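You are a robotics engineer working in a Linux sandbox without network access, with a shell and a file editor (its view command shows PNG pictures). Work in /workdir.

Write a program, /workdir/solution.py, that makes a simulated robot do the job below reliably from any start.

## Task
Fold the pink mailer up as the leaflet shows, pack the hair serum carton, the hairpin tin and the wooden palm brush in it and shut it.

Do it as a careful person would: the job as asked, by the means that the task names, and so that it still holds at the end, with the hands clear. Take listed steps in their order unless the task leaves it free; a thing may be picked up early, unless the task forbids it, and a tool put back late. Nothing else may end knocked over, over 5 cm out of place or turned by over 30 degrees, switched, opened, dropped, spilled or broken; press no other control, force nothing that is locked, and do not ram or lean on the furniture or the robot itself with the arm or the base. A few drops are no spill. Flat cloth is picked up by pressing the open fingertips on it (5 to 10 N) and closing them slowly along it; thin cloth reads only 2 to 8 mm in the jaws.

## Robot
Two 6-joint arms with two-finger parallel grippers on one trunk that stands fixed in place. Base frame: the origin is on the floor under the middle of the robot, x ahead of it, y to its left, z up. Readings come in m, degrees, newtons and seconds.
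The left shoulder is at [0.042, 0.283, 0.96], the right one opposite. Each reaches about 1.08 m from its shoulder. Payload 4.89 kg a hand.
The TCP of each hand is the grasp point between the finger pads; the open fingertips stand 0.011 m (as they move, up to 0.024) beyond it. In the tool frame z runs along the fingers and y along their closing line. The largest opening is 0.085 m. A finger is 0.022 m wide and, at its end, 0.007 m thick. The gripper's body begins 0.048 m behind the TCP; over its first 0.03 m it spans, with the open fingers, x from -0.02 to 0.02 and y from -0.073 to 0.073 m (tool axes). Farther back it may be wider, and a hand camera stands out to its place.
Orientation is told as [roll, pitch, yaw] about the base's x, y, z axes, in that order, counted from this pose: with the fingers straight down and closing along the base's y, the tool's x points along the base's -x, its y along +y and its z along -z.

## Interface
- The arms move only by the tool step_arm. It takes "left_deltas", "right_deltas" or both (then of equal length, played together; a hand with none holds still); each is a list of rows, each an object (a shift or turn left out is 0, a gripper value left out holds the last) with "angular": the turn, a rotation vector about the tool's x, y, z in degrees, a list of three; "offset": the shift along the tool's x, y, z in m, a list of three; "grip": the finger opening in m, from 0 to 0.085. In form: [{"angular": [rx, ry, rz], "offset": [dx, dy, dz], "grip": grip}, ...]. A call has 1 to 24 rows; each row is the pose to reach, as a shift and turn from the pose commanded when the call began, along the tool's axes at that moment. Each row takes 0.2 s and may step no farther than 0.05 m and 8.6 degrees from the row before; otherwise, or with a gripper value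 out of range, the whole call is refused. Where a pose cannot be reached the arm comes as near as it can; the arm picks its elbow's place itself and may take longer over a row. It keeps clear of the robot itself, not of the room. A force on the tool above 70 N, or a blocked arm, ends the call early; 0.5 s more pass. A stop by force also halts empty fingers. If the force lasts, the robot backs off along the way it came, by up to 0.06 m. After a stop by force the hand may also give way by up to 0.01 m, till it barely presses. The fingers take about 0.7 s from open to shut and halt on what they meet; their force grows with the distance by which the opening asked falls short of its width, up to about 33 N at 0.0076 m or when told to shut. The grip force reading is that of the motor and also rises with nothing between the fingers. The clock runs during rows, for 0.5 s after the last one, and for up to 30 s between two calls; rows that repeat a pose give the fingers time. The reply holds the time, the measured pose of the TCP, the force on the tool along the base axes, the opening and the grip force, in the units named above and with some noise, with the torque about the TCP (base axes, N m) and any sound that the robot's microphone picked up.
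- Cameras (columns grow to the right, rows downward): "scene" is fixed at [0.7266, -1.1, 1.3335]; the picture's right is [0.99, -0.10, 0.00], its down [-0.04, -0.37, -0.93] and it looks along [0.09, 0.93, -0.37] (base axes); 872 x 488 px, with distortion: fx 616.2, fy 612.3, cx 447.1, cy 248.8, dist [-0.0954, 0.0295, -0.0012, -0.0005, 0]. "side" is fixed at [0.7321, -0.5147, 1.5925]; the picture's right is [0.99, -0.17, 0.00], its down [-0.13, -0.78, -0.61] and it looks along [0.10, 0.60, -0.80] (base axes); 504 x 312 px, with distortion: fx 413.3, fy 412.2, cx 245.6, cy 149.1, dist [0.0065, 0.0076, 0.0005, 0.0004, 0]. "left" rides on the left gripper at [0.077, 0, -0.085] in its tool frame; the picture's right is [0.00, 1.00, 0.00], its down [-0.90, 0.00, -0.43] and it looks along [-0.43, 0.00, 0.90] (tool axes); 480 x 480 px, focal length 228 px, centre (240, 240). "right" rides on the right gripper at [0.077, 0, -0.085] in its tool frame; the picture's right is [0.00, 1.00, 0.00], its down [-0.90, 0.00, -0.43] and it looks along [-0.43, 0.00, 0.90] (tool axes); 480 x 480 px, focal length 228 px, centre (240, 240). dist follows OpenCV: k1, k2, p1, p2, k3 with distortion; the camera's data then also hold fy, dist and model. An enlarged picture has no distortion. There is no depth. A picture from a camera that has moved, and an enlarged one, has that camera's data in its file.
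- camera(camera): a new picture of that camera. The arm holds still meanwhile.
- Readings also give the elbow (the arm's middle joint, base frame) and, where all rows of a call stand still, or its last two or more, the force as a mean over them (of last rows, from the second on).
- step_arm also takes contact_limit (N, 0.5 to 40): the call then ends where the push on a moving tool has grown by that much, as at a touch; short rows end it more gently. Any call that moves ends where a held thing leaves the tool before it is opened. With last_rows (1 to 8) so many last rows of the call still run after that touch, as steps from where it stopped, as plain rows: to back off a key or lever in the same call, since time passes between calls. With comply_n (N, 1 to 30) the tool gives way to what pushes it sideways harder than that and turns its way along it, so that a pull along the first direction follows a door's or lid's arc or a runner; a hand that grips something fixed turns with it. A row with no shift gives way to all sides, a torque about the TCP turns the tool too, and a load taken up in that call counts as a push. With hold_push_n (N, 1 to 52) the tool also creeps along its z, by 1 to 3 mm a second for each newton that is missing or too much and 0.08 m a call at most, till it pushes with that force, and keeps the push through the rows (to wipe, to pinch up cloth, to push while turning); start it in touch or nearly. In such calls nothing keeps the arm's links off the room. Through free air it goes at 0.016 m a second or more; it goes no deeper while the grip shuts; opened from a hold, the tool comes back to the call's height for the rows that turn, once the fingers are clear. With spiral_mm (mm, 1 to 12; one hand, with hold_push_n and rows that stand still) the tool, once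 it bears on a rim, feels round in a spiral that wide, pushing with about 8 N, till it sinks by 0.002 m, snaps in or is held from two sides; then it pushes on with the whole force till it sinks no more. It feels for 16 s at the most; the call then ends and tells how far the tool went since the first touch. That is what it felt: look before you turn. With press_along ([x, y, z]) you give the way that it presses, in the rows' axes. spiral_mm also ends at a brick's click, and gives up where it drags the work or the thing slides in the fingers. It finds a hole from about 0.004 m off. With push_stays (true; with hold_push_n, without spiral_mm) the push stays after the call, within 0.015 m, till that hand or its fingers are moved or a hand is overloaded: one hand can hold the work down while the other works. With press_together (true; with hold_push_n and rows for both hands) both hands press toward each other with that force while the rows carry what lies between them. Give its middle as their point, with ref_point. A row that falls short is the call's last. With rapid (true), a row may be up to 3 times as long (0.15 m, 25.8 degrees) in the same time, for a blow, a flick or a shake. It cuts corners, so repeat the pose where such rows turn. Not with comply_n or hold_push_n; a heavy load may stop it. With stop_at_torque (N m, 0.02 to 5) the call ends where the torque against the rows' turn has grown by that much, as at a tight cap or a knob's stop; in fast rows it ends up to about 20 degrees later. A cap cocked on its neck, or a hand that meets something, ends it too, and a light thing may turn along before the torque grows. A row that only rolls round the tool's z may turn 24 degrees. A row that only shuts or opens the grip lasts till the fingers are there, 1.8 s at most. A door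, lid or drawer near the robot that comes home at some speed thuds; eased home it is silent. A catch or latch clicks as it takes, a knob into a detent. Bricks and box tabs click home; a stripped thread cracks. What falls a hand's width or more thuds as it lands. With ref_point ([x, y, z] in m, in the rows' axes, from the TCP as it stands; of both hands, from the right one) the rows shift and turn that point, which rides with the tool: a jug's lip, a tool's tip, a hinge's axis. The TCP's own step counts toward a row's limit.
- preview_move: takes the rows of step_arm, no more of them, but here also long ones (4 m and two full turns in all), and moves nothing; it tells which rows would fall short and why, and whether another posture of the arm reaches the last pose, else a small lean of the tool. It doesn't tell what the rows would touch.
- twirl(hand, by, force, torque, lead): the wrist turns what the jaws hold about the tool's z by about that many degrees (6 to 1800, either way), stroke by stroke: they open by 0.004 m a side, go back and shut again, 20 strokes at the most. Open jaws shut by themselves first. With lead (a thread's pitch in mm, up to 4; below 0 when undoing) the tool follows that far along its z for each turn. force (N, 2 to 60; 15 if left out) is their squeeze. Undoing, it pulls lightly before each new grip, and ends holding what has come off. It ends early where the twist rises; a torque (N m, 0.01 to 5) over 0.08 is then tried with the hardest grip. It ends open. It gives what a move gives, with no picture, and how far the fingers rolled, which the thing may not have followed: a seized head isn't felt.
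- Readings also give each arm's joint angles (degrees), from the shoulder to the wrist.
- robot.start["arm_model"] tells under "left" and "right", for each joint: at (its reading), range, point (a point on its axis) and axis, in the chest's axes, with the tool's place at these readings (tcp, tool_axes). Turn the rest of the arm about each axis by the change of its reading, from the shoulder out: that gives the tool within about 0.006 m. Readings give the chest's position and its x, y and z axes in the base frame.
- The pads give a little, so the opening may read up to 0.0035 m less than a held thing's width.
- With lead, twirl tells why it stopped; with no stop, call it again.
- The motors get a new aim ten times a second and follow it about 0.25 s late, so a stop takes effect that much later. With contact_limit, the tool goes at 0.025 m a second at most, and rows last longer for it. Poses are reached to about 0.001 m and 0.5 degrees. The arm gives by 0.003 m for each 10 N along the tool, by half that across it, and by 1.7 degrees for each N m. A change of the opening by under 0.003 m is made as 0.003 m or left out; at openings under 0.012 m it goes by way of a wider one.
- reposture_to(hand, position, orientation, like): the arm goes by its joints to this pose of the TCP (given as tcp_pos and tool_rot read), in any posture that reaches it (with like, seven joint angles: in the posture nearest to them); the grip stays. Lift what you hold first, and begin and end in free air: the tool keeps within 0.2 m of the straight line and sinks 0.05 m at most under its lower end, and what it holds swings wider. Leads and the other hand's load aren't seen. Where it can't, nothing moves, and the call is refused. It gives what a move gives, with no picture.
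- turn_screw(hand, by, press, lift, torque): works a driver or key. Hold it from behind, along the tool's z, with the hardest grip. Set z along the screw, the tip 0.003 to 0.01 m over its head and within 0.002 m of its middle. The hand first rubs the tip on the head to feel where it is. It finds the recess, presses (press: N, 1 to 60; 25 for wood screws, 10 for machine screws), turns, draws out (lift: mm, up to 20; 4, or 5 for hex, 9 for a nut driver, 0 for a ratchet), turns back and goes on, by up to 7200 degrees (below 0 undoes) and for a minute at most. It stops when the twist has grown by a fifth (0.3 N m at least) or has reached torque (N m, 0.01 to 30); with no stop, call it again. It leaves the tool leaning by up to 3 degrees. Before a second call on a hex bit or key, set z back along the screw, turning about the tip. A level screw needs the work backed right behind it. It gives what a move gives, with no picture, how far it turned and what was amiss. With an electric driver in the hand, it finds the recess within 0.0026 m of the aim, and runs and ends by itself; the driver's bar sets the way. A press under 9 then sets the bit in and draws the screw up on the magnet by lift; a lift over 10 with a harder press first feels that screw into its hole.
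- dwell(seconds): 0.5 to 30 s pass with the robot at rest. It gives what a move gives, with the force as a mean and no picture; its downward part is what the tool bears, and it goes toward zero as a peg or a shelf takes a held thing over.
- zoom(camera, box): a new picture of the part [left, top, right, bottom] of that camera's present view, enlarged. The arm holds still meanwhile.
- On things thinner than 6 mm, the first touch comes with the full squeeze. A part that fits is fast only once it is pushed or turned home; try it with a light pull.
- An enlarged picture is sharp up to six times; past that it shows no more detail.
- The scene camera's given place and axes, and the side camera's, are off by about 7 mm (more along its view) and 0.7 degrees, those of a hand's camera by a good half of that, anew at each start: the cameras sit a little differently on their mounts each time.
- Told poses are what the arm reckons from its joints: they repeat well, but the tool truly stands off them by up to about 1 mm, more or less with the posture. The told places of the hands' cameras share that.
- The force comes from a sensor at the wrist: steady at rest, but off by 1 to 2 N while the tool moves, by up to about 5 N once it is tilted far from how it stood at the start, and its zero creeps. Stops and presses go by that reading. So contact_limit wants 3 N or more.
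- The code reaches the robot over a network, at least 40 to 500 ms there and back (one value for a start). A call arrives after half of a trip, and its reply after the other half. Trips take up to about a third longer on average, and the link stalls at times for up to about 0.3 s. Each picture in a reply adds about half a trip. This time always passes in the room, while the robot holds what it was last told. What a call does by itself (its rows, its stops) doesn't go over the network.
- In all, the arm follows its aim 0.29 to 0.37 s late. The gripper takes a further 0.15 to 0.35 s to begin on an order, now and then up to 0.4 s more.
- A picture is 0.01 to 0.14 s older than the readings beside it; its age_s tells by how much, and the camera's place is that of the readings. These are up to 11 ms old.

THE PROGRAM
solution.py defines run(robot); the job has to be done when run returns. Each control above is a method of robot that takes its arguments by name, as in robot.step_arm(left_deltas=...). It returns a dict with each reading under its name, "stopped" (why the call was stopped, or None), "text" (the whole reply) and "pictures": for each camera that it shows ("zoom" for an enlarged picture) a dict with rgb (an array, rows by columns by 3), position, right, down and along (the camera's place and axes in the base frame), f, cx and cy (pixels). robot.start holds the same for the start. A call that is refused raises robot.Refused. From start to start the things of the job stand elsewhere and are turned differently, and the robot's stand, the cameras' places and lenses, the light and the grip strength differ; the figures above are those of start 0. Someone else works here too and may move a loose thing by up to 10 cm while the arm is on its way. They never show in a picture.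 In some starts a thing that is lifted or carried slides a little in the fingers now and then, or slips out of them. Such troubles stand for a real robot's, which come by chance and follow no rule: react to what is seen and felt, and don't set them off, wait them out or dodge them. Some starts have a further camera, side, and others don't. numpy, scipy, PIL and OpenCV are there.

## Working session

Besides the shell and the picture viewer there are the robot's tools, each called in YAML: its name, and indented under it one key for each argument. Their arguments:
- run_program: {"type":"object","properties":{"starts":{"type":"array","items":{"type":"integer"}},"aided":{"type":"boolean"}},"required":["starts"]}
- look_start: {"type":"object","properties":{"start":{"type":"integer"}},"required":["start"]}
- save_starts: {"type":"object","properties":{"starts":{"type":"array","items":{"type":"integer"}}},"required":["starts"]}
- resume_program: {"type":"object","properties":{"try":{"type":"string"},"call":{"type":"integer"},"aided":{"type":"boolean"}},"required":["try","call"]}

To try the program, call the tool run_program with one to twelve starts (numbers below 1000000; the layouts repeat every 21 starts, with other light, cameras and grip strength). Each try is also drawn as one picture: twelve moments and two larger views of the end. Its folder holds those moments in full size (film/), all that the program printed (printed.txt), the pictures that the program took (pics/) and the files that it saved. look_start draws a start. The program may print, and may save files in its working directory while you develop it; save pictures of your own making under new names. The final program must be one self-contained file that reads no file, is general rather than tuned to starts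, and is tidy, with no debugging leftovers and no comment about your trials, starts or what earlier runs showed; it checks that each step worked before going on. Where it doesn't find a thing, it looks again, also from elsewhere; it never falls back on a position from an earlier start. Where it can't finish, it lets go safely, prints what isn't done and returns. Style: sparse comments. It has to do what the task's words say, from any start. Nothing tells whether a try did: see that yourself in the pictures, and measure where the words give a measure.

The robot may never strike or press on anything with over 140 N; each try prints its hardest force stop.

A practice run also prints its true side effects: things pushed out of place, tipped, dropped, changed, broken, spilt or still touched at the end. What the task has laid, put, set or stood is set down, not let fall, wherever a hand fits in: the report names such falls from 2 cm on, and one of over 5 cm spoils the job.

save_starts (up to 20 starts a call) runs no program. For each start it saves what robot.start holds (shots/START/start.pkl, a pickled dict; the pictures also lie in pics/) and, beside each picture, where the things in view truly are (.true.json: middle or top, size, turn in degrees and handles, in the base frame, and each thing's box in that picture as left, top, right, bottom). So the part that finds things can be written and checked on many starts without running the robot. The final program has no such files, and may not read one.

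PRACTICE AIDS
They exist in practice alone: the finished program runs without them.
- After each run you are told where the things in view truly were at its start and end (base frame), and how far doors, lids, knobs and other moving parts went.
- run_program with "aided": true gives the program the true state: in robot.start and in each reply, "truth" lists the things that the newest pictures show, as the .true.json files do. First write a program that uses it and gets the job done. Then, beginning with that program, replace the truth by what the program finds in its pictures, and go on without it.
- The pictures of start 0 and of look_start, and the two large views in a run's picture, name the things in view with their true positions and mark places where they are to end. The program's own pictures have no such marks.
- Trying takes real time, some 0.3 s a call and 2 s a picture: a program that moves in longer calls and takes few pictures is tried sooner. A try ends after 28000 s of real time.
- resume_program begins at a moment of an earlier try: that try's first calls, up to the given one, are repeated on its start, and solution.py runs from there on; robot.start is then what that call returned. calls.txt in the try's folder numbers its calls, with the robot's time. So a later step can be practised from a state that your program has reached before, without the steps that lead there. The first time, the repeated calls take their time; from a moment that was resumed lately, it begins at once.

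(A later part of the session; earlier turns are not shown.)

View /workdir/runs/075_start225/film.png

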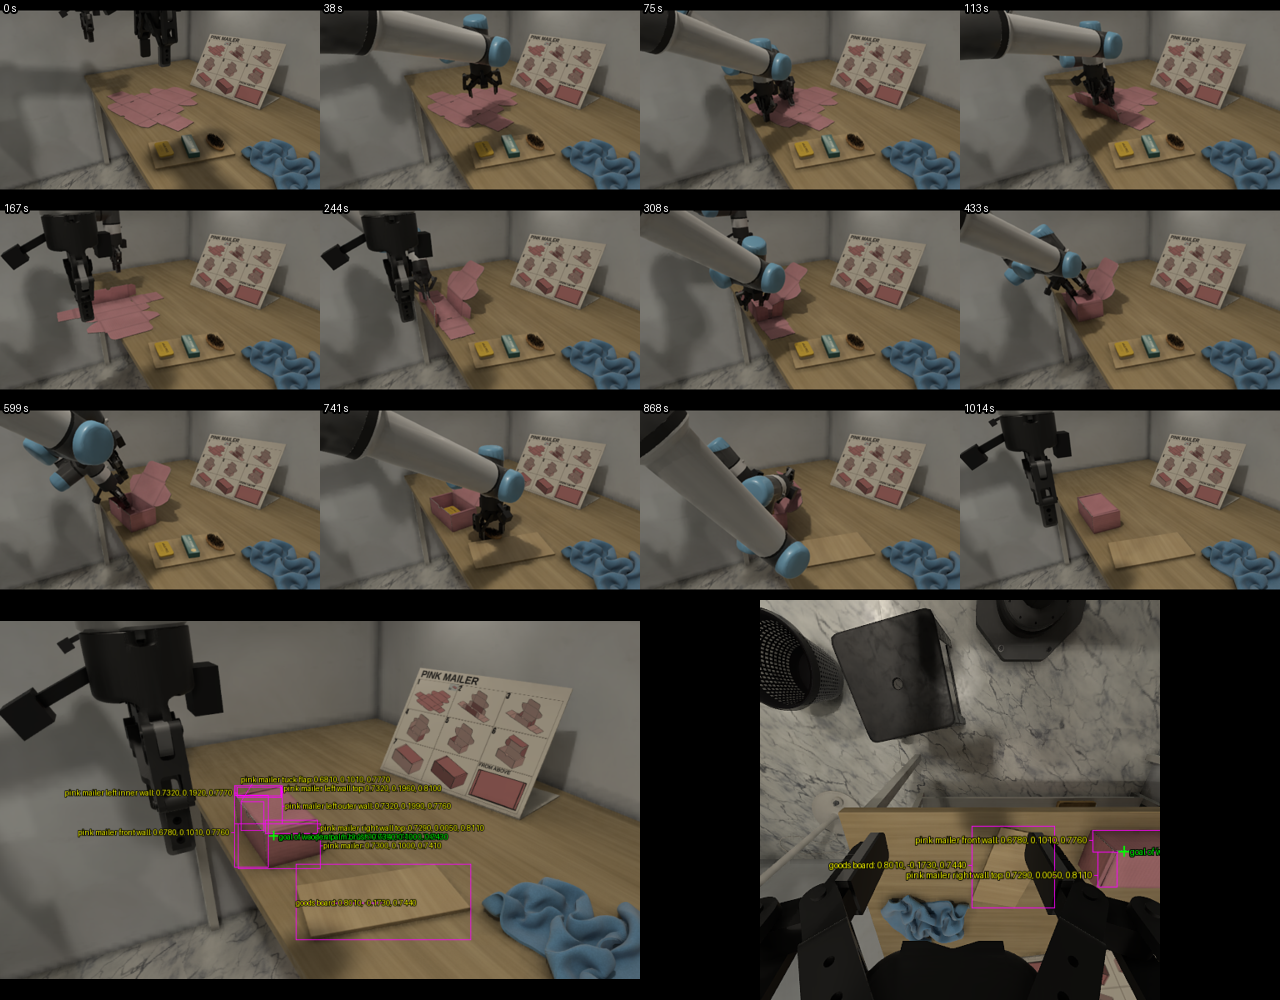

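```bash
cd /workdir && cat dev/mont.py; for s in 224 225 230; do echo "== $s"; cat runs/075_start$s/printed.txt; ls runs/075_start$s; ls runs/075_start$s/pics | grep png | tr '\n' ' ' | sed 's/_zoom.png//g'; echo; done; ls runs/075_start225/film
```

```text
"""mont.py RUN FROM TO [cols] : the program's pictures between two call numbers"""
import sys,glob,cv2,numpy as np
d,a,b=sys.argv[1],int(sys.argv[2]),int(sys.argv[3]); c=int(sys.argv[4]) if len(sys.argv)>4 else 4
f=[x for x in sorted(glob.glob(f'/workdir/runs/{d}/pics/*_zoom.png')) if a<=int(x.split('/')[-1].split('_')[0])<=b]
n=1280//c
im=[cv2.putText(cv2.resize(cv2.imread(x),(n,n)),x.split('/')[-1].split('_')[0],(5,20),0,0.7,(255,255,255),2) for x in f]
im+=[np.zeros((n,n,3),np.uint8)]*(-len(im)%c)
cv2.imwrite('/tmp/m.png',np.vstack([np.hstack(im[i:i+c]) for i in range(0,len(im),c)])); print(len(f))
== 224
Setback: the tin has been moved
The mailer is folded, packed and shut.
calls.txt
film
film.png
pics
printed.txt
solution.py
000_left.png 000_right.png 000_scene.png 000_side.png 004 006 009 011 015 018 020 023 028 032 060 063 065 077 079 082 101 104 106 113 115 129 131 139 154 156 160 174 176 227 229 276 278 284 286 288 290 295 299 305 308 311 315 318 320 323 325 327 332 336 342 345 348 352 357 363 368 373 375 386 388 391 400 403 411 413 424 426 433 450 452 454 
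== 225
Setback: the right arm stopped: stopped in row 15 (right hand): the held thing left the tool; the commanded pose is now the measured one
The mailer is folded, packed and shut.
calls.txt
film
film.png
pics
printed.txt
solution.py
000_left.png 000_right.png 000_scene.png 000_side.png 004 006 009 011 016 018 021 024 030 033 081 084 086 098 100 103 121 123 126 133 135 148 150 158 174 176 179 194 196 245 247 297 300 306 308 310 312 316 321 327 330 332 337 341 347 350 352 357 363 365 368 370 372 377 381 387 391 397 399 409 412 415 424 426 435 437 448 450 457 473 475 477 
== 230
Setback: the right arm stopped: stopped in row 6 (right hand): the held thing left the tool; the commanded pose is now the measured one
The mailer is folded, packed and shut.
calls.txt
film
film.png
pics
printed.txt
solution.py
000_left.png 000_right.png 000_scene.png 000_side.png 004 006 009 011 016 018 021 023 029 033 061 064 066 078 080 083 102 105 107 114 116 130 132 140 155 157 161 176 178 229 231 280 282 289 291 293 295 299 306 308 311 313 315 319 324 330 333 335 339 344 350 353 355 359 365 371 375 380 382 393 395 398 408 410 419 421 431 433 441 457 459 461 
00_0s.png
01_38s.png
02_75s.png
03_113s.png
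04_167s.png
05_244s.png
06_308s.png
07_433s.png
08_599s.png
09_741s.png
10_868s.png
11_1014s.png
```

```bash
cd /workdir && python3 dev/mont.py 075_start225 337 391 6 && cp /tmp/m.png /tmp/m225.png && python3 dev/mont.py 075_start230 291 382 7 && cp /tmp/m.png /tmp/m230.png && python3 - <<'E'
import cv2,glob,numpy as np
ims=[]
for d in sorted(glob.glob('/workdir/runs/075_start*')):
    f=sorted(glob.glob(d+'/pics/*_zoom.png'))[-1]
    ims.append(cv2.putText(cv2.resize(cv2.imread(f),(240,240)),d[-3:],(5,20),0,0.7,(255,255,255),2))
ims.append(np.zeros_like(ims[0]))
cv2.imwrite('/tmp/ends.png',np.vstack([np.hstack(ims[:6]),np.hstack(ims[6:])]))
E
```

```text
15
25
```

View /tmp/m225.png

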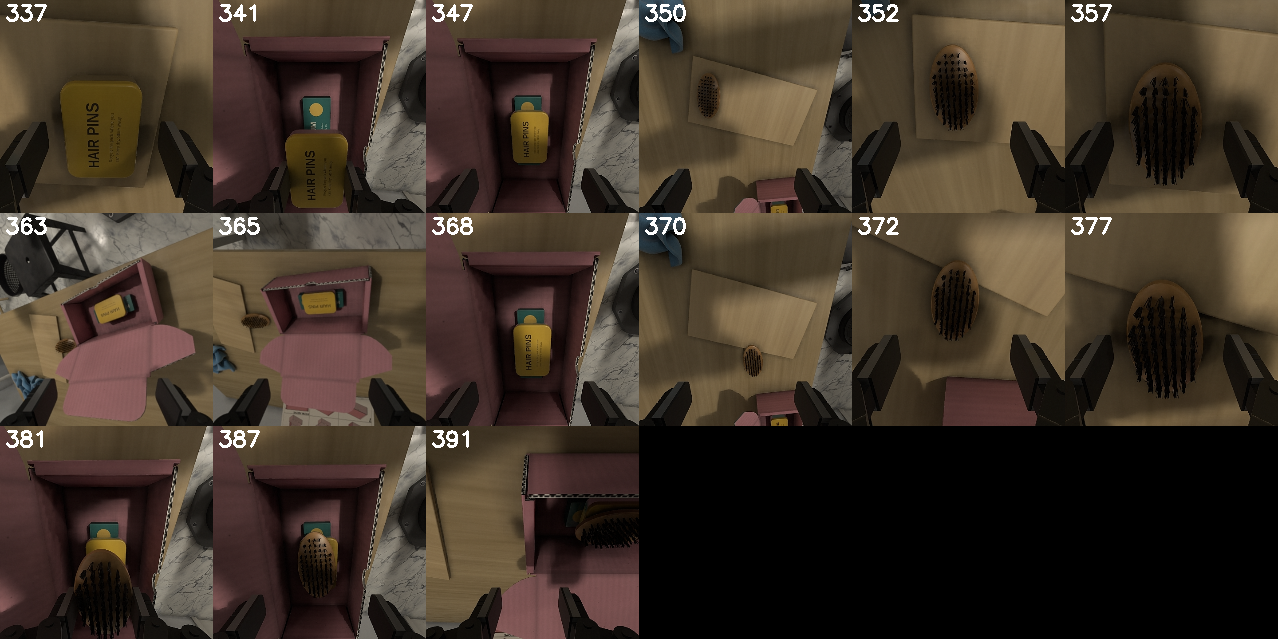

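View /tmp/m230.png

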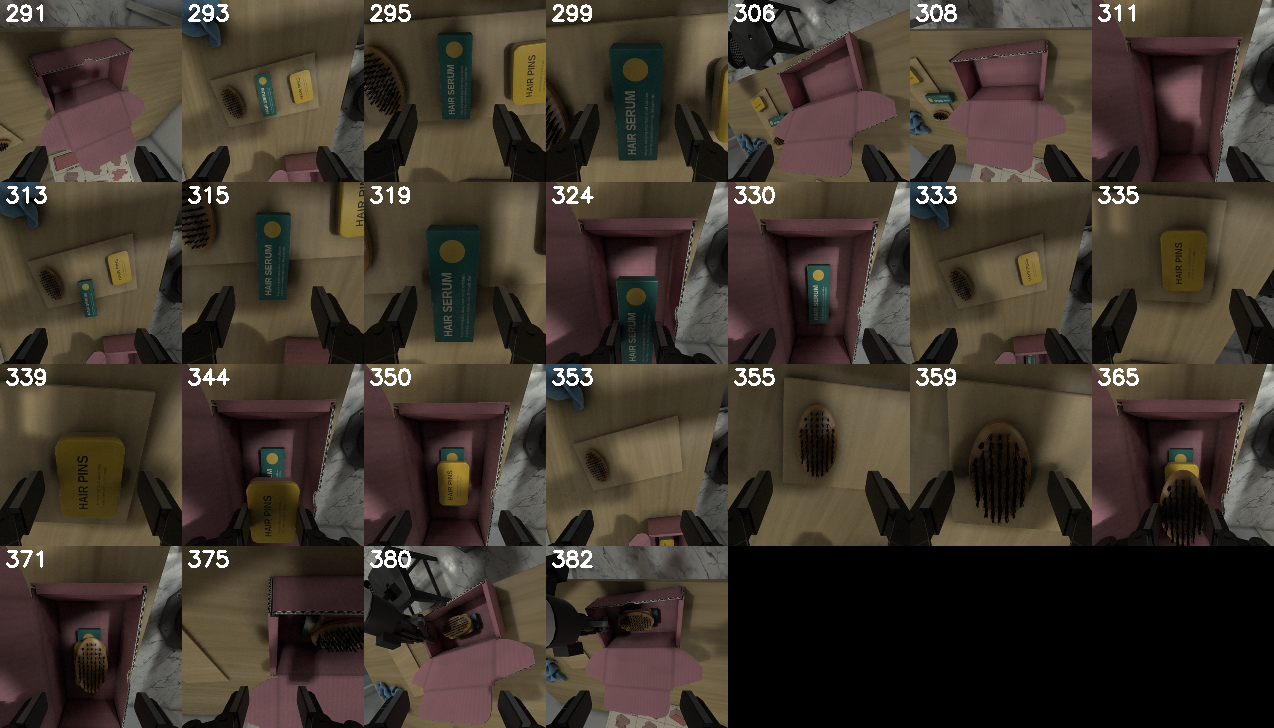

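View /tmp/ends.png

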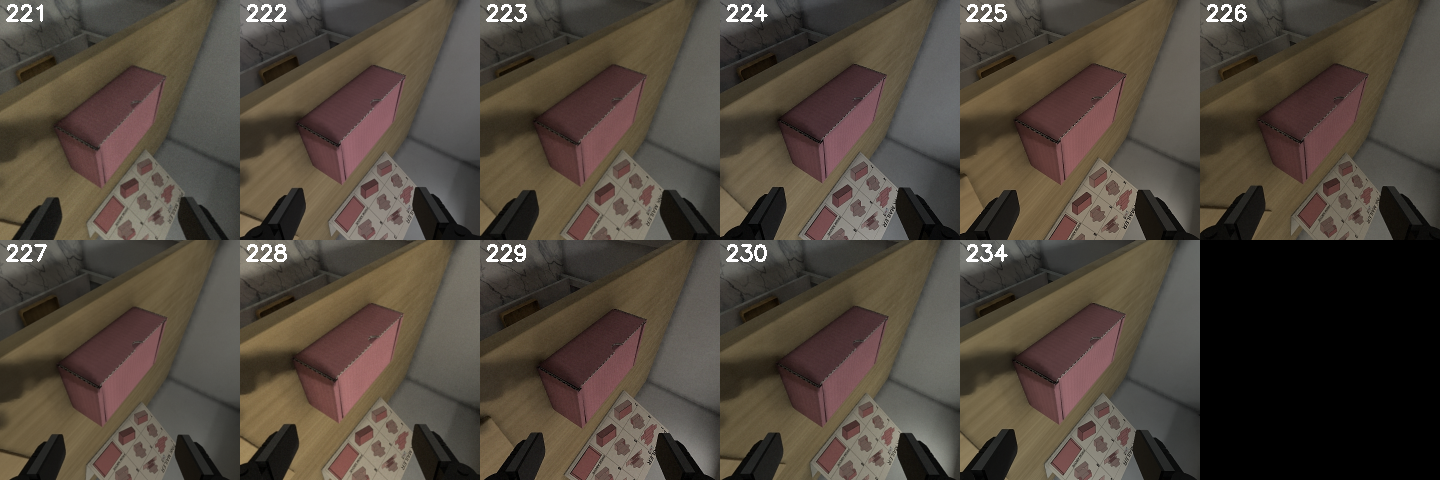

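run_program:
  starts: [231,232,233,235,236,237,238,239,240,241]

```text
start 231: the program ran to its end; ended at 958 s after 395 calls; force stops 0; side effects: none; picture: runs/076_start231/film.png
truly, at the start (base frame, m): pink mailer middle [0.761, 0.191, 0.741], turned -102.0 degrees; hair serum carton middle [0.81, -0.163, 0.757], turned -104.0 degrees; pink mailer inside top [0.765, 0.19, 0.743], turned -102.0 degrees; hairpin tin middle [0.726, -0.148, 0.756], turned -97.0 degrees; wooden palm brush middle [0.894, -0.178, 0.757], turned -94.0 degrees; pink mailer front wall middle [0.677, 0.209, 0.741], turned to 0.0 degrees (shut 90.0, open 0.0); pink mailer left front ear middle [0.703, 0.324, 0.741], turned to -0.0 degrees (shut 90.0, open 0.0); pink mailer right front ear middle [0.654, 0.093, 0.741], turned to -0.0 degrees (shut 90.0, open 0.0); pink mailer left outer wall middle [0.788, 0.321, 0.741], turned to -0.0 degrees (shut 90.0, open 0.0); pink mailer right outer wall middle [0.734, 0.061, 0.741], turned to -0.0 degrees (shut 90.0, open 0.0); pink mailer left wall top middle [0.796, 0.358, 0.741], turned to -0.0 degrees (shut 90.0, open 0.0); pink mailer back wall middle [0.846, 0.174, 0.741], turned to -0.0 degrees (shut 90.0, open 0.0); pink mailer right wall top middle [0.726, 0.024, 0.741], turned to -0.0 degrees (shut 90.0, open 0.0); pink mailer left inner wall middle [0.804, 0.395, 0.741], turned to -0.0 degrees (shut 90.0, open 0.0); pink mailer left back ear middle [0.868, 0.289, 0.741], turned to 0.0 degrees (shut 90.0, open 0.0); goods board middle [0.81, -0.163, 0.744], turned -100.0 degrees
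truly, at the end (base frame, m): pink mailer middle [0.73, 0.099, 0.741], turned -90.0 degrees; hair serum carton middle [0.732, 0.097, 0.752], turned -90.0 degrees; pink mailer inside top [0.734, 0.099, 0.743], turned -90.0 degrees; hairpin tin middle [0.729, 0.1, 0.769], turned -90.0 degrees; wooden palm brush middle [0.727, 0.101, 0.786], turned -90.0 degrees; pink mailer left wall top middle [0.729, 0.194, 0.81], turned to 90.9 degrees (shut 90.0, open 0.0); pink mailer left front ear middle [0.7, 0.194, 0.775], turned to 89.4 degrees (shut 90.0, open 0.0); pink mailer left outer wall middle [0.729, 0.197, 0.776], turned to 89.6 degrees (shut 90.0, open 0.0); pink mailer left inner wall middle [0.729, 0.19, 0.777], turned to 88.5 degrees (shut 90.0, open 0.0); pink mailer left lid wing middle [0.731, 0.184, 0.784], turned to 94.7 degrees (shut 90.0, open 0.0); pink mailer left back ear middle [0.757, 0.194, 0.774], turned to 89.5 degrees (shut 90.0, open 0.0); pink mailer right wall top middle [0.73, 0.004, 0.811], turned to 90.2 degrees (shut 90.0, open 0.0); goods board middle [0.81, -0.163, 0.744], turned -100.0 degrees; pink mailer right front ear middle [0.701, 0.003, 0.775], turned to 89.4 degrees (shut 90.0, open 0.0); pink mailer front wall middle [0.678, 0.098, 0.776], turned to 89.3 degrees (shut 90.0, open 0.0); pink mailer tuck flap middle [0.681, 0.098, 0.777], turned to 89.1 degrees (shut 90.0, open 0.0)
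truly, parts that move: pink mailer front wall turns from 90 (shut) to 0 (open) degrees: 0 at the start, 0 to 151.6 on the way, 89.3 at the end; pink mailer left front ear turns from 90 (shut) to 0 (open) degrees: -0 at the start, -46.2 to 162.5 on the way, 89.4 at the end; pink mailer right front ear turns from 90 (shut) to 0 (open) degrees: -0 at the start, -46.2 to 158.2 on the way, 89.4 at the end; pink mailer left outer wall turns from 90 (shut) to 0 (open) degrees: -0 at the start, -0.1 to 90.5 on the way, 89.6 at the end; pink mailer right outer wall turns from 90 (shut) to 0 (open) degrees: -0 at the start, -0.6 to 90.5 on the way, 89.6 at the end; pink mailer left wall top turns from 90 (shut) to 0 (open) degrees: -0 at the start, -0 to 94.8 on the way, 90.9 at the end; pink mailer back wall turns from 90 (shut) to 0 (open) degrees: -0 at the start, -0 to 154.5 on the way, 91 at the end; pink mailer right wall top turns from 90 (shut) to 0 (open) degrees: -0 at the start, -0 to 94.8 on the way, 90.2 at the end
The mailer is folded, packed and shut.

start 232: the program ran to its end; ended at 1002 s after 463 calls; force stops 0; side effects: none; picture: runs/076_start232/film.png
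truly, at the start (base frame, m): pink mailer middle [0.749, 0.179, 0.741], turned -100.0 degrees; hair serum carton middle [0.823, -0.19, 0.757], turned -95.0 degrees; pink mailer inside top [0.753, 0.179, 0.743], turned -100.0 degrees; hairpin tin middle [0.738, -0.189, 0.756], turned -88.0 degrees; wooden palm brush middle [0.908, -0.192, 0.757], turned -85.0 degrees; pink mailer left front ear middle [0.686, 0.31, 0.741], turned to -0.0 degrees (shut 90.0, open 0.0); pink mailer front wall middle [0.665, 0.194, 0.741], turned to 0.0 degrees (shut 90.0, open 0.0); pink mailer left outer wall middle [0.772, 0.31, 0.741], turned to -0.0 degrees (shut 90.0, open 0.0); pink mailer right front ear middle [0.646, 0.078, 0.741], turned to -0.0 degrees (shut 90.0, open 0.0); pink mailer left wall top middle [0.778, 0.348, 0.741], turned to -0.0 degrees (shut 90.0, open 0.0); pink mailer left inner wall middle [0.784, 0.384, 0.741], turned to -0.0 degrees (shut 90.0, open 0.0); goods board middle [0.823, -0.19, 0.744], turned -91.0 degrees; pink mailer right inner wall middle [0.714, -0.025, 0.741], turned to -0.0 degrees (shut 90.0, open 0.0); pink mailer right outer wall middle [0.726, 0.048, 0.741], turned to -0.0 degrees (shut 90.0, open 0.0); pink mailer right wall top middle [0.72, 0.011, 0.741], turned to -0.0 degrees (shut 90.0, open 0.0); pink mailer left back ear middle [0.852, 0.281, 0.741], turned to 0.0 degrees (shut 90.0, open 0.0)
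truly, at the end (base frame, m): pink mailer middle [0.729, 0.099, 0.741], turned -91.0 degrees; hair serum carton middle [0.731, 0.098, 0.752], turned -91.0 degrees; pink mailer inside top [0.733, 0.099, 0.743], turned -91.0 degrees; hairpin tin middle [0.728, 0.102, 0.769], turned -91.0 degrees; wooden palm brush middle [0.726, 0.099, 0.786], turned -92.0 degrees; pink mailer left wall top middle [0.73, 0.195, 0.811], turned to 90.3 degrees (shut 90.0, open 0.0); pink mailer left front ear middle [0.7, 0.195, 0.775], turned to 89.4 degrees (shut 90.0, open 0.0); pink mailer left outer wall middle [0.73, 0.198, 0.776], turned to 89.6 degrees (shut 90.0, open 0.0); pink mailer left lid wing middle [0.731, 0.184, 0.785], turned to 94.7 degrees (shut 90.0, open 0.0); pink mailer left inner wall middle [0.73, 0.191, 0.777], turned to 89.1 degrees (shut 90.0, open 0.0); pink mailer left back ear middle [0.758, 0.194, 0.774], turned to 89.5 degrees (shut 90.0, open 0.0); pink mailer right wall top middle [0.728, 0.004, 0.811], turned to 89.6 degrees (shut 90.0, open 0.0); pink mailer right front ear middle [0.698, 0.005, 0.775], turned to 89.4 degrees (shut 90.0, open 0.0); goods board middle [0.823, -0.19, 0.744], turned -91.0 degrees; pink mailer tuck flap middle [0.68, 0.1, 0.778], turned to 90.0 degrees (shut 90.0, open 0.0); pink mailer front wall middle [0.677, 0.1, 0.776], turned to 89.3 degrees (shut 90.0, open 0.0)
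truly, parts that move: pink mailer left front ear turns from 90 (shut) to 0 (open) degrees: -0 at the start, -45.9 to 157.1 on the way, 89.4 at the end; pink mailer front wall turns from 90 (shut) to 0 (open) degrees: 0 at the start, 0 to 151.5 on the way, 89.3 at the end; pink mailer left outer wall turns from 90 (shut) to 0 (open) degrees: -0 at the start, -0.1 to 90.4 on the way, 89.6 at the end; pink mailer right front ear turns from 90 (shut) to 0 (open) degrees: -0 at the start, -45.9 to 156.9 on the way, 89.4 at the end; pink mailer left wall top turns from 90 (shut) to 0 (open) degrees: -0 at the start, -0.1 to 94.8 on the way, 90.3 at the end; pink mailer left inner wall turns from 90 (shut) to 0 (open) degrees: -0 at the start, -0 to 131.9 on the way, 89.1 at the end; pink mailer right inner wall turns from 90 (shut) to 0 (open) degrees: -0 at the start, -0 to 131 on the way, 89.8 at the end; pink mailer right outer wall turns from 90 (shut) to 0 (open) degrees: -0 at the start, -0.6 to 90.5 on the way, 89.6 at the end
Setback: the right arm stopped: stopped in row 5 (right hand): the held thing left the tool; the commanded pose is now the measured one
Setback: the right arm stopped: stopped in row 7 (right hand): the held thing left the tool; the commanded pose is now the measured one
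Setback: the right arm stopped: stopped in row 6 (right hand): the held thing left the tool; the commanded pose is now the measured one
Setback: the right arm stopped: stopped in row 5 (right hand): the held thing left the tool; the commanded pose is now the measured one
The mailer is folded, packed and shut.

start 233: the program ran to its end; ended at 1002 s after 405 calls; force stops 0; side effects: none; picture: runs/076_start233/film.png
truly, at the start (base frame, m): pink mailer middle [0.767, 0.19, 0.741], turned -104.0 degrees; hair serum carton middle [0.826, -0.162, 0.757], turned -101.0 degrees; pink mailer inside top [0.771, 0.189, 0.743], turned -104.0 degrees; hairpin tin middle [0.742, -0.152, 0.756], turned -94.0 degrees; wooden palm brush middle [0.911, -0.172, 0.757], turned -91.0 degrees; pink mailer front wall middle [0.684, 0.212, 0.741], turned to 0.0 degrees (shut 90.0, open 0.0); goods board middle [0.826, -0.162, 0.744], turned -97.0 degrees; pink mailer right front ear middle [0.656, 0.097, 0.741], turned to -0.0 degrees (shut 90.0, open 0.0); pink mailer left front ear middle [0.715, 0.325, 0.741], turned to -0.0 degrees (shut 90.0, open 0.0); pink mailer right inner wall middle [0.716, -0.011, 0.741], turned to -0.0 degrees (shut 90.0, open 0.0); pink mailer right outer wall middle [0.734, 0.061, 0.741], turned to -0.0 degrees (shut 90.0, open 0.0); pink mailer left outer wall middle [0.801, 0.319, 0.741], turned to -0.0 degrees (shut 90.0, open 0.0); pink mailer right wall top middle [0.725, 0.025, 0.741], turned to -0.0 degrees (shut 90.0, open 0.0); pink mailer left wall top middle [0.81, 0.356, 0.741], turned to -0.0 degrees (shut 90.0, open 0.0); pink mailer back wall middle [0.851, 0.169, 0.741], turned to -0.0 degrees (shut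 90.0, open 0.0); pink mailer left inner wall middle [0.819, 0.391, 0.741], turned to -0.0 degrees (shut 90.0, open 0.0)
truly, at the end (base frame, m): pink mailer middle [0.731, 0.098, 0.741], turned -90.0 degrees; hair serum carton middle [0.732, 0.099, 0.752], turned -90.0 degrees; pink mailer inside top [0.735, 0.098, 0.743], turned -90.0 degrees; hairpin tin middle [0.73, 0.101, 0.769], turned -90.0 degrees; wooden palm brush middle [0.729, 0.101, 0.786], turned -91.0 degrees; pink mailer left wall top middle [0.731, 0.193, 0.81], turned to 91.3 degrees (shut 90.0, open 0.0); pink mailer left front ear middle [0.702, 0.193, 0.775], turned to 89.4 degrees (shut 90.0, open 0.0); pink mailer left outer wall middle [0.731, 0.197, 0.776], turned to 89.6 degrees (shut 90.0, open 0.0); pink mailer left inner wall middle [0.731, 0.19, 0.777], turned to 88.1 degrees (shut 90.0, open 0.0); pink mailer left lid wing middle [0.733, 0.182, 0.784], turned to 96.1 degrees (shut 90.0, open 0.0); pink mailer left back ear middle [0.759, 0.193, 0.774], turned to 89.5 degrees (shut 90.0, open 0.0); pink mailer right wall top middle [0.731, 0.003, 0.811], turned to 89.7 degrees (shut 90.0, open 0.0); pink mailer right front ear middle [0.702, 0.003, 0.775], turned to 89.4 degrees (shut 90.0, open 0.0); pink mailer front wall middle [0.679, 0.098, 0.776], turned to 89.3 degrees (shut 90.0, open 0.0); pink mailer tuck flap middle [0.682, 0.098, 0.776], turned to 89.0 degrees (shut 90.0, open 0.0); pink mailer lid middle [0.731, 0.098, 0.809], turned to 90.7 degrees (shut 90.0, open 0.0)
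truly, parts that move: pink mailer front wall turns from 90 (shut) to 0 (open) degrees: 0 at the start, 0 to 151.3 on the way, 89.3 at the end; pink mailer right front ear turns from 90 (shut) to 0 (open) degrees: -0 at the start, -45 to 160.7 on the way, 89.4 at the end; pink mailer left front ear turns from 90 (shut) to 0 (open) degrees: -0 at the start, -45 to 158.9 on the way, 89.4 at the end; pink mailer right inner wall turns from 90 (shut) to 0 (open) degrees: -0 at the start, -0 to 133.2 on the way, 89.7 at the end; pink mailer right outer wall turns from 90 (shut) to 0 (open) degrees: -0 at the start, -0.6 to 90.5 on the way, 89.6 at the end; pink mailer left outer wall turns from 90 (shut) to 0 (open) degrees: -0 at the start, -0.1 to 90.4 on the way, 89.6 at the end; pink mailer right wall top turns from 90 (shut) to 0 (open) degrees: -0 at the start, -0.2 to 94.7 on the way, 89.7 at the end; pink mailer left wall top turns from 90 (shut) to 0 (open) degrees: -0 at the start, -0 to 94.8 on the way, 91.3 at the end
The mailer is folded, packed and shut.

start 235: the program ran to its end; ended at 875 s after 417 calls; force stops 0; side effects: none; picture: runs/076_start235/film.png
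truly, at the start (base frame, m): pink mailer middle [0.782, 0.177, 0.741], turned -71.0 degrees; hair serum carton middle [0.843, -0.167, 0.757], turned -105.0 degrees; pink mailer inside top [0.786, 0.179, 0.743], turned -71.0 degrees; hairpin tin middle [0.76, -0.151, 0.756], turned -98.0 degrees; wooden palm brush middle [0.927, -0.184, 0.757], turned -95.0 degrees; pink mailer left front ear middle [0.664, 0.261, 0.741], turned to -0.0 degrees (shut 90.0, open 0.0); pink mailer left wall top middle [0.726, 0.339, 0.741], turned to -0.0 degrees (shut 90.0, open 0.0); pink mailer left inner wall middle [0.714, 0.374, 0.741], turned to -0.0 degrees (shut 90.0, open 0.0); pink mailer left outer wall middle [0.739, 0.303, 0.741], turned to -0.0 degrees (shut 90.0, open 0.0); goods board middle [0.843, -0.167, 0.744], turned -101.0 degrees; pink mailer front wall middle [0.701, 0.149, 0.741], turned to 0.0 degrees (shut 90.0, open 0.0); pink mailer left back ear middle [0.824, 0.316, 0.741], turned to 0.0 degrees (shut 90.0, open 0.0); pink mailer back wall middle [0.863, 0.205, 0.741], turned to -0.0 degrees (shut 90.0, open 0.0); pink mailer right inner wall middle [0.849, -0.019, 0.741], turned to -0.0 degrees (shut 90.0, open 0.0); pink mailer right front ear middle [0.74, 0.039, 0.741], turned to -0.0 degrees (shut 90.0, open 0.0); hair towel middle [0.989, -0.393, 0.758], its own corners [[0.944, -0.27, 0.744], [1.063, -0.308, 0.743], [1.13, -0.418, 0.743], [0.932, -0.479, 0.743]], 34% lying open
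truly, at the end (base frame, m): pink mailer middle [0.729, 0.1, 0.741], turned -90.0 degrees; hair serum carton middle [0.731, 0.098, 0.752], turned -91.0 degrees; pink mailer inside top [0.733, 0.1, 0.743], turned -90.0 degrees; hairpin tin middle [0.729, 0.102, 0.769], turned -90.0 degrees; wooden palm brush middle [0.727, 0.102, 0.786], turned -92.0 degrees; pink mailer left wall top middle [0.73, 0.195, 0.81], turned to 93.6 degrees (shut 90.0, open 0.0); pink mailer left front ear middle [0.701, 0.195, 0.775], turned to 89.5 degrees (shut 90.0, open 0.0); pink mailer left outer wall middle [0.73, 0.199, 0.776], turned to 89.6 degrees (shut 90.0, open 0.0); pink mailer left inner wall middle [0.73, 0.191, 0.776], turned to 85.8 degrees (shut 90.0, open 0.0); pink mailer left lid wing middle [0.732, 0.184, 0.784], turned to 97.1 degrees (shut 90.0, open 0.0); pink mailer left back ear middle [0.758, 0.195, 0.774], turned to 89.5 degrees (shut 90.0, open 0.0); pink mailer right wall top middle [0.729, 0.005, 0.811], turned to 89.2 degrees (shut 90.0, open 0.0); pink mailer right front ear middle [0.7, 0.005, 0.775], turned to 89.4 degrees (shut 90.0, open 0.0); pink mailer front wall middle [0.678, 0.1, 0.776], turned to 89.3 degrees (shut 90.0, open 0.0); pink mailer tuck flap middle [0.681, 0.1, 0.776], turned to 88.7 degrees (shut 90.0, open 0.0); pink mailer lid middle [0.73, 0.1, 0.809], turned to 90.9 degrees (shut 90.0, open 0.0)
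truly, parts that move: pink mailer left front ear turns from 90 (shut) to 0 (open) degrees: -0 at the start, -52.1 to 159.9 on the way, 89.5 at the end; pink mailer left wall top turns from 90 (shut) to 0 (open) degrees: -0 at the start, -0.6 to 94.6 on the way, 93.6 at the end; pink mailer left inner wall turns from 90 (shut) to 0 (open) degrees: -0 at the start, -0 to 133.5 on the way, 85.8 at the end; pink mailer left outer wall turns from 90 (shut) to 0 (open) degrees: -0 at the start, -0.5 to 90.5 on the way, 89.6 at the end; pink mailer front wall turns from 90 (shut) to 0 (open) degrees: 0 at the start, 0 to 153.2 on the way, 89.3 at the end; pink mailer left back ear turns from 90 (shut) to 0 (open) degrees: 0 at the start, -48.6 to 150.9 on the way, 89.5 at the end; pink mailer back wall turns from 90 (shut) to 0 (open) degrees: -0 at the start, -0 to 152.3 on the way, 91 at the end; pink mailer right inner wall turns from 90 (shut) to 0 (open) degrees: -0 at the start, -0 to 132.2 on the way, 90.2 at the end
The mailer is folded, packed and shut.

start 236: the program ran to its end; ended at 935 s after 417 calls; force stops 0; side effects: none; picture: runs/076_start236/film.png
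truly, at the start (base frame, m): pink mailer middle [0.743, 0.19, 0.741], turned -75.0 degrees; hair serum carton middle [0.782, -0.166, 0.757], turned -102.0 degrees; pink mailer inside top [0.747, 0.191, 0.743], turned -75.0 degrees; hairpin tin middle [0.698, -0.155, 0.756], turned -95.0 degrees; wooden palm brush middle [0.866, -0.177, 0.757], turned -92.0 degrees; pink mailer left front ear middle [0.63, 0.281, 0.741], turned to -0.0 degrees (shut 90.0, open 0.0); pink mailer left wall top middle [0.698, 0.355, 0.741], turned to -0.0 degrees (shut 90.0, open 0.0); pink mailer left outer wall middle [0.708, 0.318, 0.741], turned to -0.0 degrees (shut 90.0, open 0.0); pink mailer left inner wall middle [0.688, 0.391, 0.741], turned to -0.0 degrees (shut 90.0, open 0.0); pink mailer left back ear middle [0.793, 0.326, 0.741], turned to 0.0 degrees (shut 90.0, open 0.0); pink mailer front wall middle [0.66, 0.167, 0.741], turned to -0.0 degrees (shut 90.0, open 0.0); goods board middle [0.782, -0.166, 0.744], turned -98.0 degrees; pink mailer back wall middle [0.826, 0.213, 0.741], turned to -0.0 degrees (shut 90.0, open 0.0); pink mailer left lid wing middle [0.877, 0.343, 0.741], turned to 0.0 degrees (shut 90.0, open 0.0); pink mailer lid middle [0.907, 0.235, 0.741], turned to -0.0 degrees (shut 90.0, open 0.0); pink mailer right front ear middle [0.692, 0.054, 0.741], turned to -0.0 degrees (shut 90.0, open 0.0)
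truly, at the end (base frame, m): pink mailer middle [0.73, 0.1, 0.741], turned -91.0 degrees; hair serum carton middle [0.731, 0.099, 0.752], turned -90.0 degrees; pink mailer inside top [0.734, 0.1, 0.743], turned -91.0 degrees; hairpin tin middle [0.73, 0.102, 0.769], turned -91.0 degrees; wooden palm brush middle [0.732, 0.1, 0.786], turned -93.0 degrees; pink mailer left wall top middle [0.731, 0.195, 0.81], turned to 91.7 degrees (shut 90.0, open 0.0); pink mailer left front ear middle [0.702, 0.195, 0.775], turned to 89.5 degrees (shut 90.0, open 0.0); pink mailer left outer wall middle [0.731, 0.199, 0.776], turned to 89.6 degrees (shut 90.0, open 0.0); pink mailer left lid wing middle [0.732, 0.185, 0.784], turned to 94.3 degrees (shut 90.0, open 0.0); pink mailer left inner wall middle [0.731, 0.191, 0.777], turned to 87.7 degrees (shut 90.0, open 0.0); goods board middle [0.782, -0.166, 0.744], turned -98.0 degrees; pink mailer left back ear middle [0.759, 0.195, 0.774], turned to 89.5 degrees (shut 90.0, open 0.0); pink mailer right wall top middle [0.729, 0.005, 0.811], turned to 90.1 degrees (shut 90.0, open 0.0); pink mailer right front ear middle [0.7, 0.005, 0.775], turned to 89.4 degrees (shut 90.0, open 0.0); pink mailer front wall middle [0.678, 0.101, 0.776], turned to 89.3 degrees (shut 90.0, open 0.0); pink mailer tuck flap middle [0.681, 0.1, 0.778], turned to 89.7 degrees (shut 90.0, open 0.0)
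truly, parts that move: pink mailer left front ear turns from 90 (shut) to 0 (open) degrees: -0 at the start, -45 to 160.7 on the way, 89.5 at the end; pink mailer left wall top turns from 90 (shut) to 0 (open) degrees: -0 at the start, -0.3 to 94.7 on the way, 91.7 at the end; pink mailer left outer wall turns from 90 (shut) to 0 (open) degrees: -0 at the start, -0.1 to 90.4 on the way, 89.6 at the end; pink mailer left inner wall turns from 90 (shut) to 0 (open) degrees: -0 at the start, -0 to 132.7 on the way, 87.7 at the end; pink mailer left back ear turns from 90 (shut) to 0 (open) degrees: 0 at the start, -50.1 to 148.6 on the way, 89.5 at the end; pink mailer front wall turns from 90 (shut) to 0 (open) degrees: -0 at the start, -0 to 151.3 on the way, 89.3 at the end; pink mailer back wall turns from 90 (shut) to 0 (open) degrees: -0 at the start, -0 to 152.7 on the way, 91 at the end; pink mailer left lid wing turns from 90 (shut) to 0 (open) degrees: 0 at the start, 0 to 159.3 on the way, 94.3 at the end
Setback: the right arm stopped: stopped in row 5 (right hand): the held thing left the tool; the commanded pose is now the measured one
The mailer is folded, packed and shut.

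start 237: the program ran to its end; ended at 996 s after 402 calls; force stops 0; side effects: none; picture: runs/076_start237/film.png
truly, at the start (base frame, m): pink mailer middle [0.77, 0.209, 0.741], turned -87.0 degrees; hair serum carton middle [0.812, -0.161, 0.757], turned -76.0 degrees; pink mailer inside top [0.774, 0.209, 0.743], turned -87.0 degrees; hairpin tin middle [0.732, -0.187, 0.756], turned -69.0 degrees; wooden palm brush middle [0.893, -0.135, 0.757], turned -66.0 degrees; pink mailer left front ear middle [0.679, 0.322, 0.741], turned to -0.0 degrees (shut 90.0, open 0.0); pink mailer front wall middle [0.684, 0.205, 0.741], turned to 0.0 degrees (shut 90.0, open 0.0); pink mailer left outer wall middle [0.763, 0.342, 0.741], turned to -0.0 degrees (shut 90.0, open 0.0); pink mailer left wall top middle [0.761, 0.38, 0.741], turned to -0.0 degrees (shut 90.0, open 0.0); pink mailer left inner wall middle [0.759, 0.417, 0.741], turned to -0.0 degrees (shut 90.0, open 0.0); pink mailer left back ear middle [0.848, 0.331, 0.741], turned to 0.0 degrees (shut 90.0, open 0.0); pink mailer back wall middle [0.856, 0.214, 0.741], turned to -0.0 degrees (shut 90.0, open 0.0); pink mailer right front ear middle [0.691, 0.087, 0.741], turned to -0.0 degrees (shut 90.0, open 0.0); pink mailer right outer wall middle [0.777, 0.076, 0.741], turned to -0.0 degrees (shut 90.0, open 0.0); goods board middle [0.812, -0.161, 0.744], turned -72.0 degrees; pink mailer left lid wing middle [0.933, 0.33, 0.741], turned to 0.0 degrees (shut 90.0, open 0.0)
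truly, at the end (base frame, m): pink mailer middle [0.729, 0.101, 0.741], turned -91.0 degrees; hair serum carton middle [0.73, 0.098, 0.752], turned -91.0 degrees; pink mailer inside top [0.733, 0.101, 0.743], turned -91.0 degrees; hairpin tin middle [0.729, 0.1, 0.769], turned -90.0 degrees; wooden palm brush middle [0.73, 0.1, 0.786], turned -91.0 degrees; pink mailer left wall top middle [0.73, 0.196, 0.81], turned to 93.5 degrees (shut 90.0, open 0.0); pink mailer left front ear middle [0.701, 0.196, 0.775], turned to 89.5 degrees (shut 90.0, open 0.0); pink mailer left outer wall middle [0.73, 0.199, 0.776], turned to 89.6 degrees (shut 90.0, open 0.0); pink mailer left inner wall middle [0.73, 0.192, 0.776], turned to 85.9 degrees (shut 90.0, open 0.0); pink mailer left lid wing middle [0.732, 0.186, 0.784], turned to 94.4 degrees (shut 90.0, open 0.0); pink mailer left back ear middle [0.758, 0.196, 0.774], turned to 89.5 degrees (shut 90.0, open 0.0); pink mailer right wall top middle [0.728, 0.006, 0.811], turned to 89.9 degrees (shut 90.0, open 0.0); pink mailer front wall middle [0.677, 0.101, 0.776], turned to 89.3 degrees (shut 90.0, open 0.0); pink mailer tuck flap middle [0.68, 0.101, 0.777], turned to 89.2 degrees (shut 90.0, open 0.0); goods board middle [0.812, -0.161, 0.744], turned -72.0 degrees; pink mailer right front ear middle [0.699, 0.006, 0.775], turned to 89.4 degrees (shut 90.0, open 0.0)
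truly, parts that move: pink mailer left front ear turns from 90 (shut) to 0 (open) degrees: -0 at the start, -42.2 to 161.4 on the way, 89.5 at the end; pink mailer front wall turns from 90 (shut) to 0 (open) degrees: 0 at the start, 0 to 150.6 on the way, 89.3 at the end; pink mailer left outer wall turns from 90 (shut) to 0 (open) degrees: -0 at the start, -0 to 90.5 on the way, 89.6 at the end; pink mailer left wall top turns from 90 (shut) to 0 (open) degrees: -0 at the start, -0 to 94.9 on the way, 93.5 at the end; pink mailer left inner wall turns from 90 (shut) to 0 (open) degrees: -0 at the start, -0 to 134.3 on the way, 85.9 at the end; pink mailer left back ear turns from 90 (shut) to 0 (open) degrees: 0 at the start, -51.5 to 149.9 on the way, 89.5 at the end; pink mailer back wall turns from 90 (shut) to 0 (open) degrees: -0 at the start, -0 to 153.1 on the way, 91 at the end; pink mailer right front ear turns from 90 (shut) to 0 (open) degrees: -0 at the start, -42.2 to 159.1 on the way, 89.4 at the end
The mailer is folded, packed and shut.

start 238: the program ran to its end; ended at 880 s after 384 calls; force stops 0; side effects: none; picture: runs/076_start238/film.png
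truly, at the start (base frame, m): pink mailer middle [0.748, 0.16, 0.741], turned -75.0 degrees; hair serum carton middle [0.796, -0.182, 0.757], turned -102.0 degrees; pink mailer inside top [0.752, 0.161, 0.743], turned -75.0 degrees; hairpin tin middle [0.712, -0.17, 0.756], turned -95.0 degrees; wooden palm brush middle [0.88, -0.194, 0.757], turned -92.0 degrees; pink mailer left front ear middle [0.636, 0.252, 0.741], turned to -0.0 degrees (shut 90.0, open 0.0); pink mailer left outer wall middle [0.714, 0.289, 0.741], turned to -0.0 degrees (shut 90.0, open 0.0); pink mailer left wall top middle [0.704, 0.325, 0.741], turned to -0.0 degrees (shut 90.0, open 0.0); pink mailer front wall middle [0.665, 0.138, 0.741], turned to 0.0 degrees (shut 90.0, open 0.0); pink mailer left inner wall middle [0.695, 0.361, 0.741], turned to -0.0 degrees (shut 90.0, open 0.0); pink mailer left back ear middle [0.8, 0.296, 0.741], turned to 0.0 degrees (shut 90.0, open 0.0); goods board middle [0.796, -0.182, 0.744], turned -98.0 degrees; pink mailer back wall middle [0.832, 0.182, 0.741], turned to -0.0 degrees (shut 90.0, open 0.0); pink mailer right front ear middle [0.697, 0.025, 0.741], turned to -0.0 degrees (shut 90.0, open 0.0); pink mailer left lid wing middle [0.884, 0.313, 0.741], turned to 0.0 degrees (shut 90.0, open 0.0); pink mailer right outer wall middle [0.782, 0.032, 0.741], turned to -0.0 degrees (shut 90.0, open 0.0)
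truly, at the end (base frame, m): pink mailer middle [0.728, 0.1, 0.741], turned -90.0 degrees; hair serum carton middle [0.729, 0.099, 0.752], turned -90.0 degrees; pink mailer inside top [0.732, 0.1, 0.743], turned -90.0 degrees; hairpin tin middle [0.727, 0.1, 0.769], turned -90.0 degrees; wooden palm brush middle [0.725, 0.101, 0.786], turned -93.0 degrees; pink mailer left wall top middle [0.729, 0.195, 0.81], turned to 92.4 degrees (shut 90.0, open 0.0); pink mailer left front ear middle [0.7, 0.195, 0.775], turned to 89.5 degrees (shut 90.0, open 0.0); pink mailer left outer wall middle [0.729, 0.198, 0.776], turned to 89.6 degrees (shut 90.0, open 0.0); pink mailer left inner wall middle [0.729, 0.191, 0.777], turned to 87.0 degrees (shut 90.0, open 0.0); pink mailer left lid wing middle [0.731, 0.184, 0.783], turned to 94.7 degrees (shut 90.0, open 0.0); pink mailer left back ear middle [0.757, 0.194, 0.774], turned to 89.5 degrees (shut 90.0, open 0.0); goods board middle [0.796, -0.182, 0.744], turned -98.0 degrees; pink mailer right wall top middle [0.728, 0.004, 0.811], turned to 89.5 degrees (shut 90.0, open 0.0); pink mailer right front ear middle [0.699, 0.005, 0.775], turned to 89.4 degrees (shut 90.0, open 0.0); pink mailer front wall middle [0.677, 0.1, 0.776], turned to 89.3 degrees (shut 90.0, open 0.0); pink mailer tuck flap middle [0.68, 0.1, 0.776], turned to 88.4 degrees (shut 90.0, open 0.0)
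truly, parts that move: pink mailer left front ear turns from 90 (shut) to 0 (open) degrees: -0 at the start, -47.6 to 158.4 on the way, 89.5 at the end; pink mailer left outer wall turns from 90 (shut) to 0 (open) degrees: -0 at the start, -0.1 to 90.4 on the way, 89.6 at the end; pink mailer left wall top turns from 90 (shut) to 0 (open) degrees: -0 at the start, -0.3 to 94.9 on the way, 92.4 at the end; pink mailer front wall turns from 90 (shut) to 0 (open) degrees: 0 at the start, 0 to 151.9 on the way, 89.3 at the end; pink mailer left inner wall turns from 90 (shut) to 0 (open) degrees: -0 at the start, -0.1 to 131.5 on the way, 87 at the end; pink mailer left back ear turns from 90 (shut) to 0 (open) degrees: 0 at the start, -54.3 to 151.7 on the way, 89.5 at the end; pink mailer back wall turns from 90 (shut) to 0 (open) degrees: -0 at the start, -0 to 153.9 on the way, 91 at the end; pink mailer right front ear turns from 90 (shut) to 0 (open) degrees: -0 at the start, -47.6 to 160.8 on the way, 89.4 at the end
The mailer is folded, packed and shut.

start 239: the program ran to its end; ended at 984 s after 399 calls; force stops 0; side effects: none; picture: runs/076_start239/film.png
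truly, at the start (base frame, m): pink mailer middle [0.76, 0.191, 0.741], turned -92.0 degrees; hair serum carton middle [0.783, -0.191, 0.757], turned -98.0 degrees; pink mailer inside top [0.764, 0.191, 0.743], turned -92.0 degrees; hairpin tin middle [0.698, -0.185, 0.756], turned -91.0 degrees; wooden palm brush middle [0.867, -0.198, 0.757], turned -88.0 degrees; pink mailer front wall middle [0.675, 0.195, 0.741], turned to 0.0 degrees (shut 90.0, open 0.0); pink mailer left front ear middle [0.681, 0.313, 0.741], turned to -0.0 degrees (shut 90.0, open 0.0); pink mailer right front ear middle [0.671, 0.077, 0.741], turned to -0.0 degrees (shut 90.0, open 0.0); goods board middle [0.783, -0.191, 0.744], turned -94.0 degrees; pink mailer left outer wall middle [0.766, 0.324, 0.741], turned to -0.0 degrees (shut 90.0, open 0.0); pink mailer right outer wall middle [0.755, 0.059, 0.741], turned to -0.0 degrees (shut 90.0, open 0.0); pink mailer left wall top middle [0.768, 0.362, 0.741], turned to -0.0 degrees (shut 90.0, open 0.0); pink mailer left inner wall middle [0.769, 0.399, 0.741], turned to -0.0 degrees (shut 90.0, open 0.0); pink mailer right wall top middle [0.753, 0.021, 0.741], turned to -0.0 degrees (shut 90.0, open 0.0); pink mailer right inner wall middle [0.751, -0.016, 0.741], turned to -0.0 degrees (shut 90.0, open 0.0); pink mailer back wall middle [0.846, 0.188, 0.741], turned to -0.0 degrees (shut 90.0, open 0.0)
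truly, at the end (base frame, m): pink mailer middle [0.729, 0.099, 0.741], turned -90.0 degrees; hair serum carton middle [0.731, 0.098, 0.752], turned -90.0 degrees; pink mailer inside top [0.733, 0.099, 0.743], turned -90.0 degrees; hairpin tin middle [0.728, 0.1, 0.769], turned -90.0 degrees; wooden palm brush middle [0.725, 0.101, 0.786], turned -91.0 degrees; pink mailer left wall top middle [0.729, 0.194, 0.81], turned to 91.6 degrees (shut 90.0, open 0.0); pink mailer left front ear middle [0.7, 0.194, 0.775], turned to 89.5 degrees (shut 90.0, open 0.0); pink mailer left outer wall middle [0.729, 0.198, 0.776], turned to 89.6 degrees (shut 90.0, open 0.0); pink mailer left lid wing middle [0.73, 0.184, 0.784], turned to 94.8 degrees (shut 90.0, open 0.0); pink mailer left inner wall middle [0.729, 0.19, 0.777], turned to 87.8 degrees (shut 90.0, open 0.0); goods board middle [0.783, -0.191, 0.744], turned -94.0 degrees; pink mailer left back ear middle [0.757, 0.194, 0.774], turned to 89.5 degrees (shut 90.0, open 0.0); pink mailer right wall top middle [0.729, 0.004, 0.811], turned to 90.2 degrees (shut 90.0, open 0.0); pink mailer right front ear middle [0.699, 0.004, 0.775], turned to 89.4 degrees (shut 90.0, open 0.0); pink mailer front wall middle [0.677, 0.099, 0.776], turned to 89.3 degrees (shut 90.0, open 0.0); pink mailer tuck flap middle [0.68, 0.099, 0.778], turned to 89.7 degrees (shut 90.0, open 0.0)
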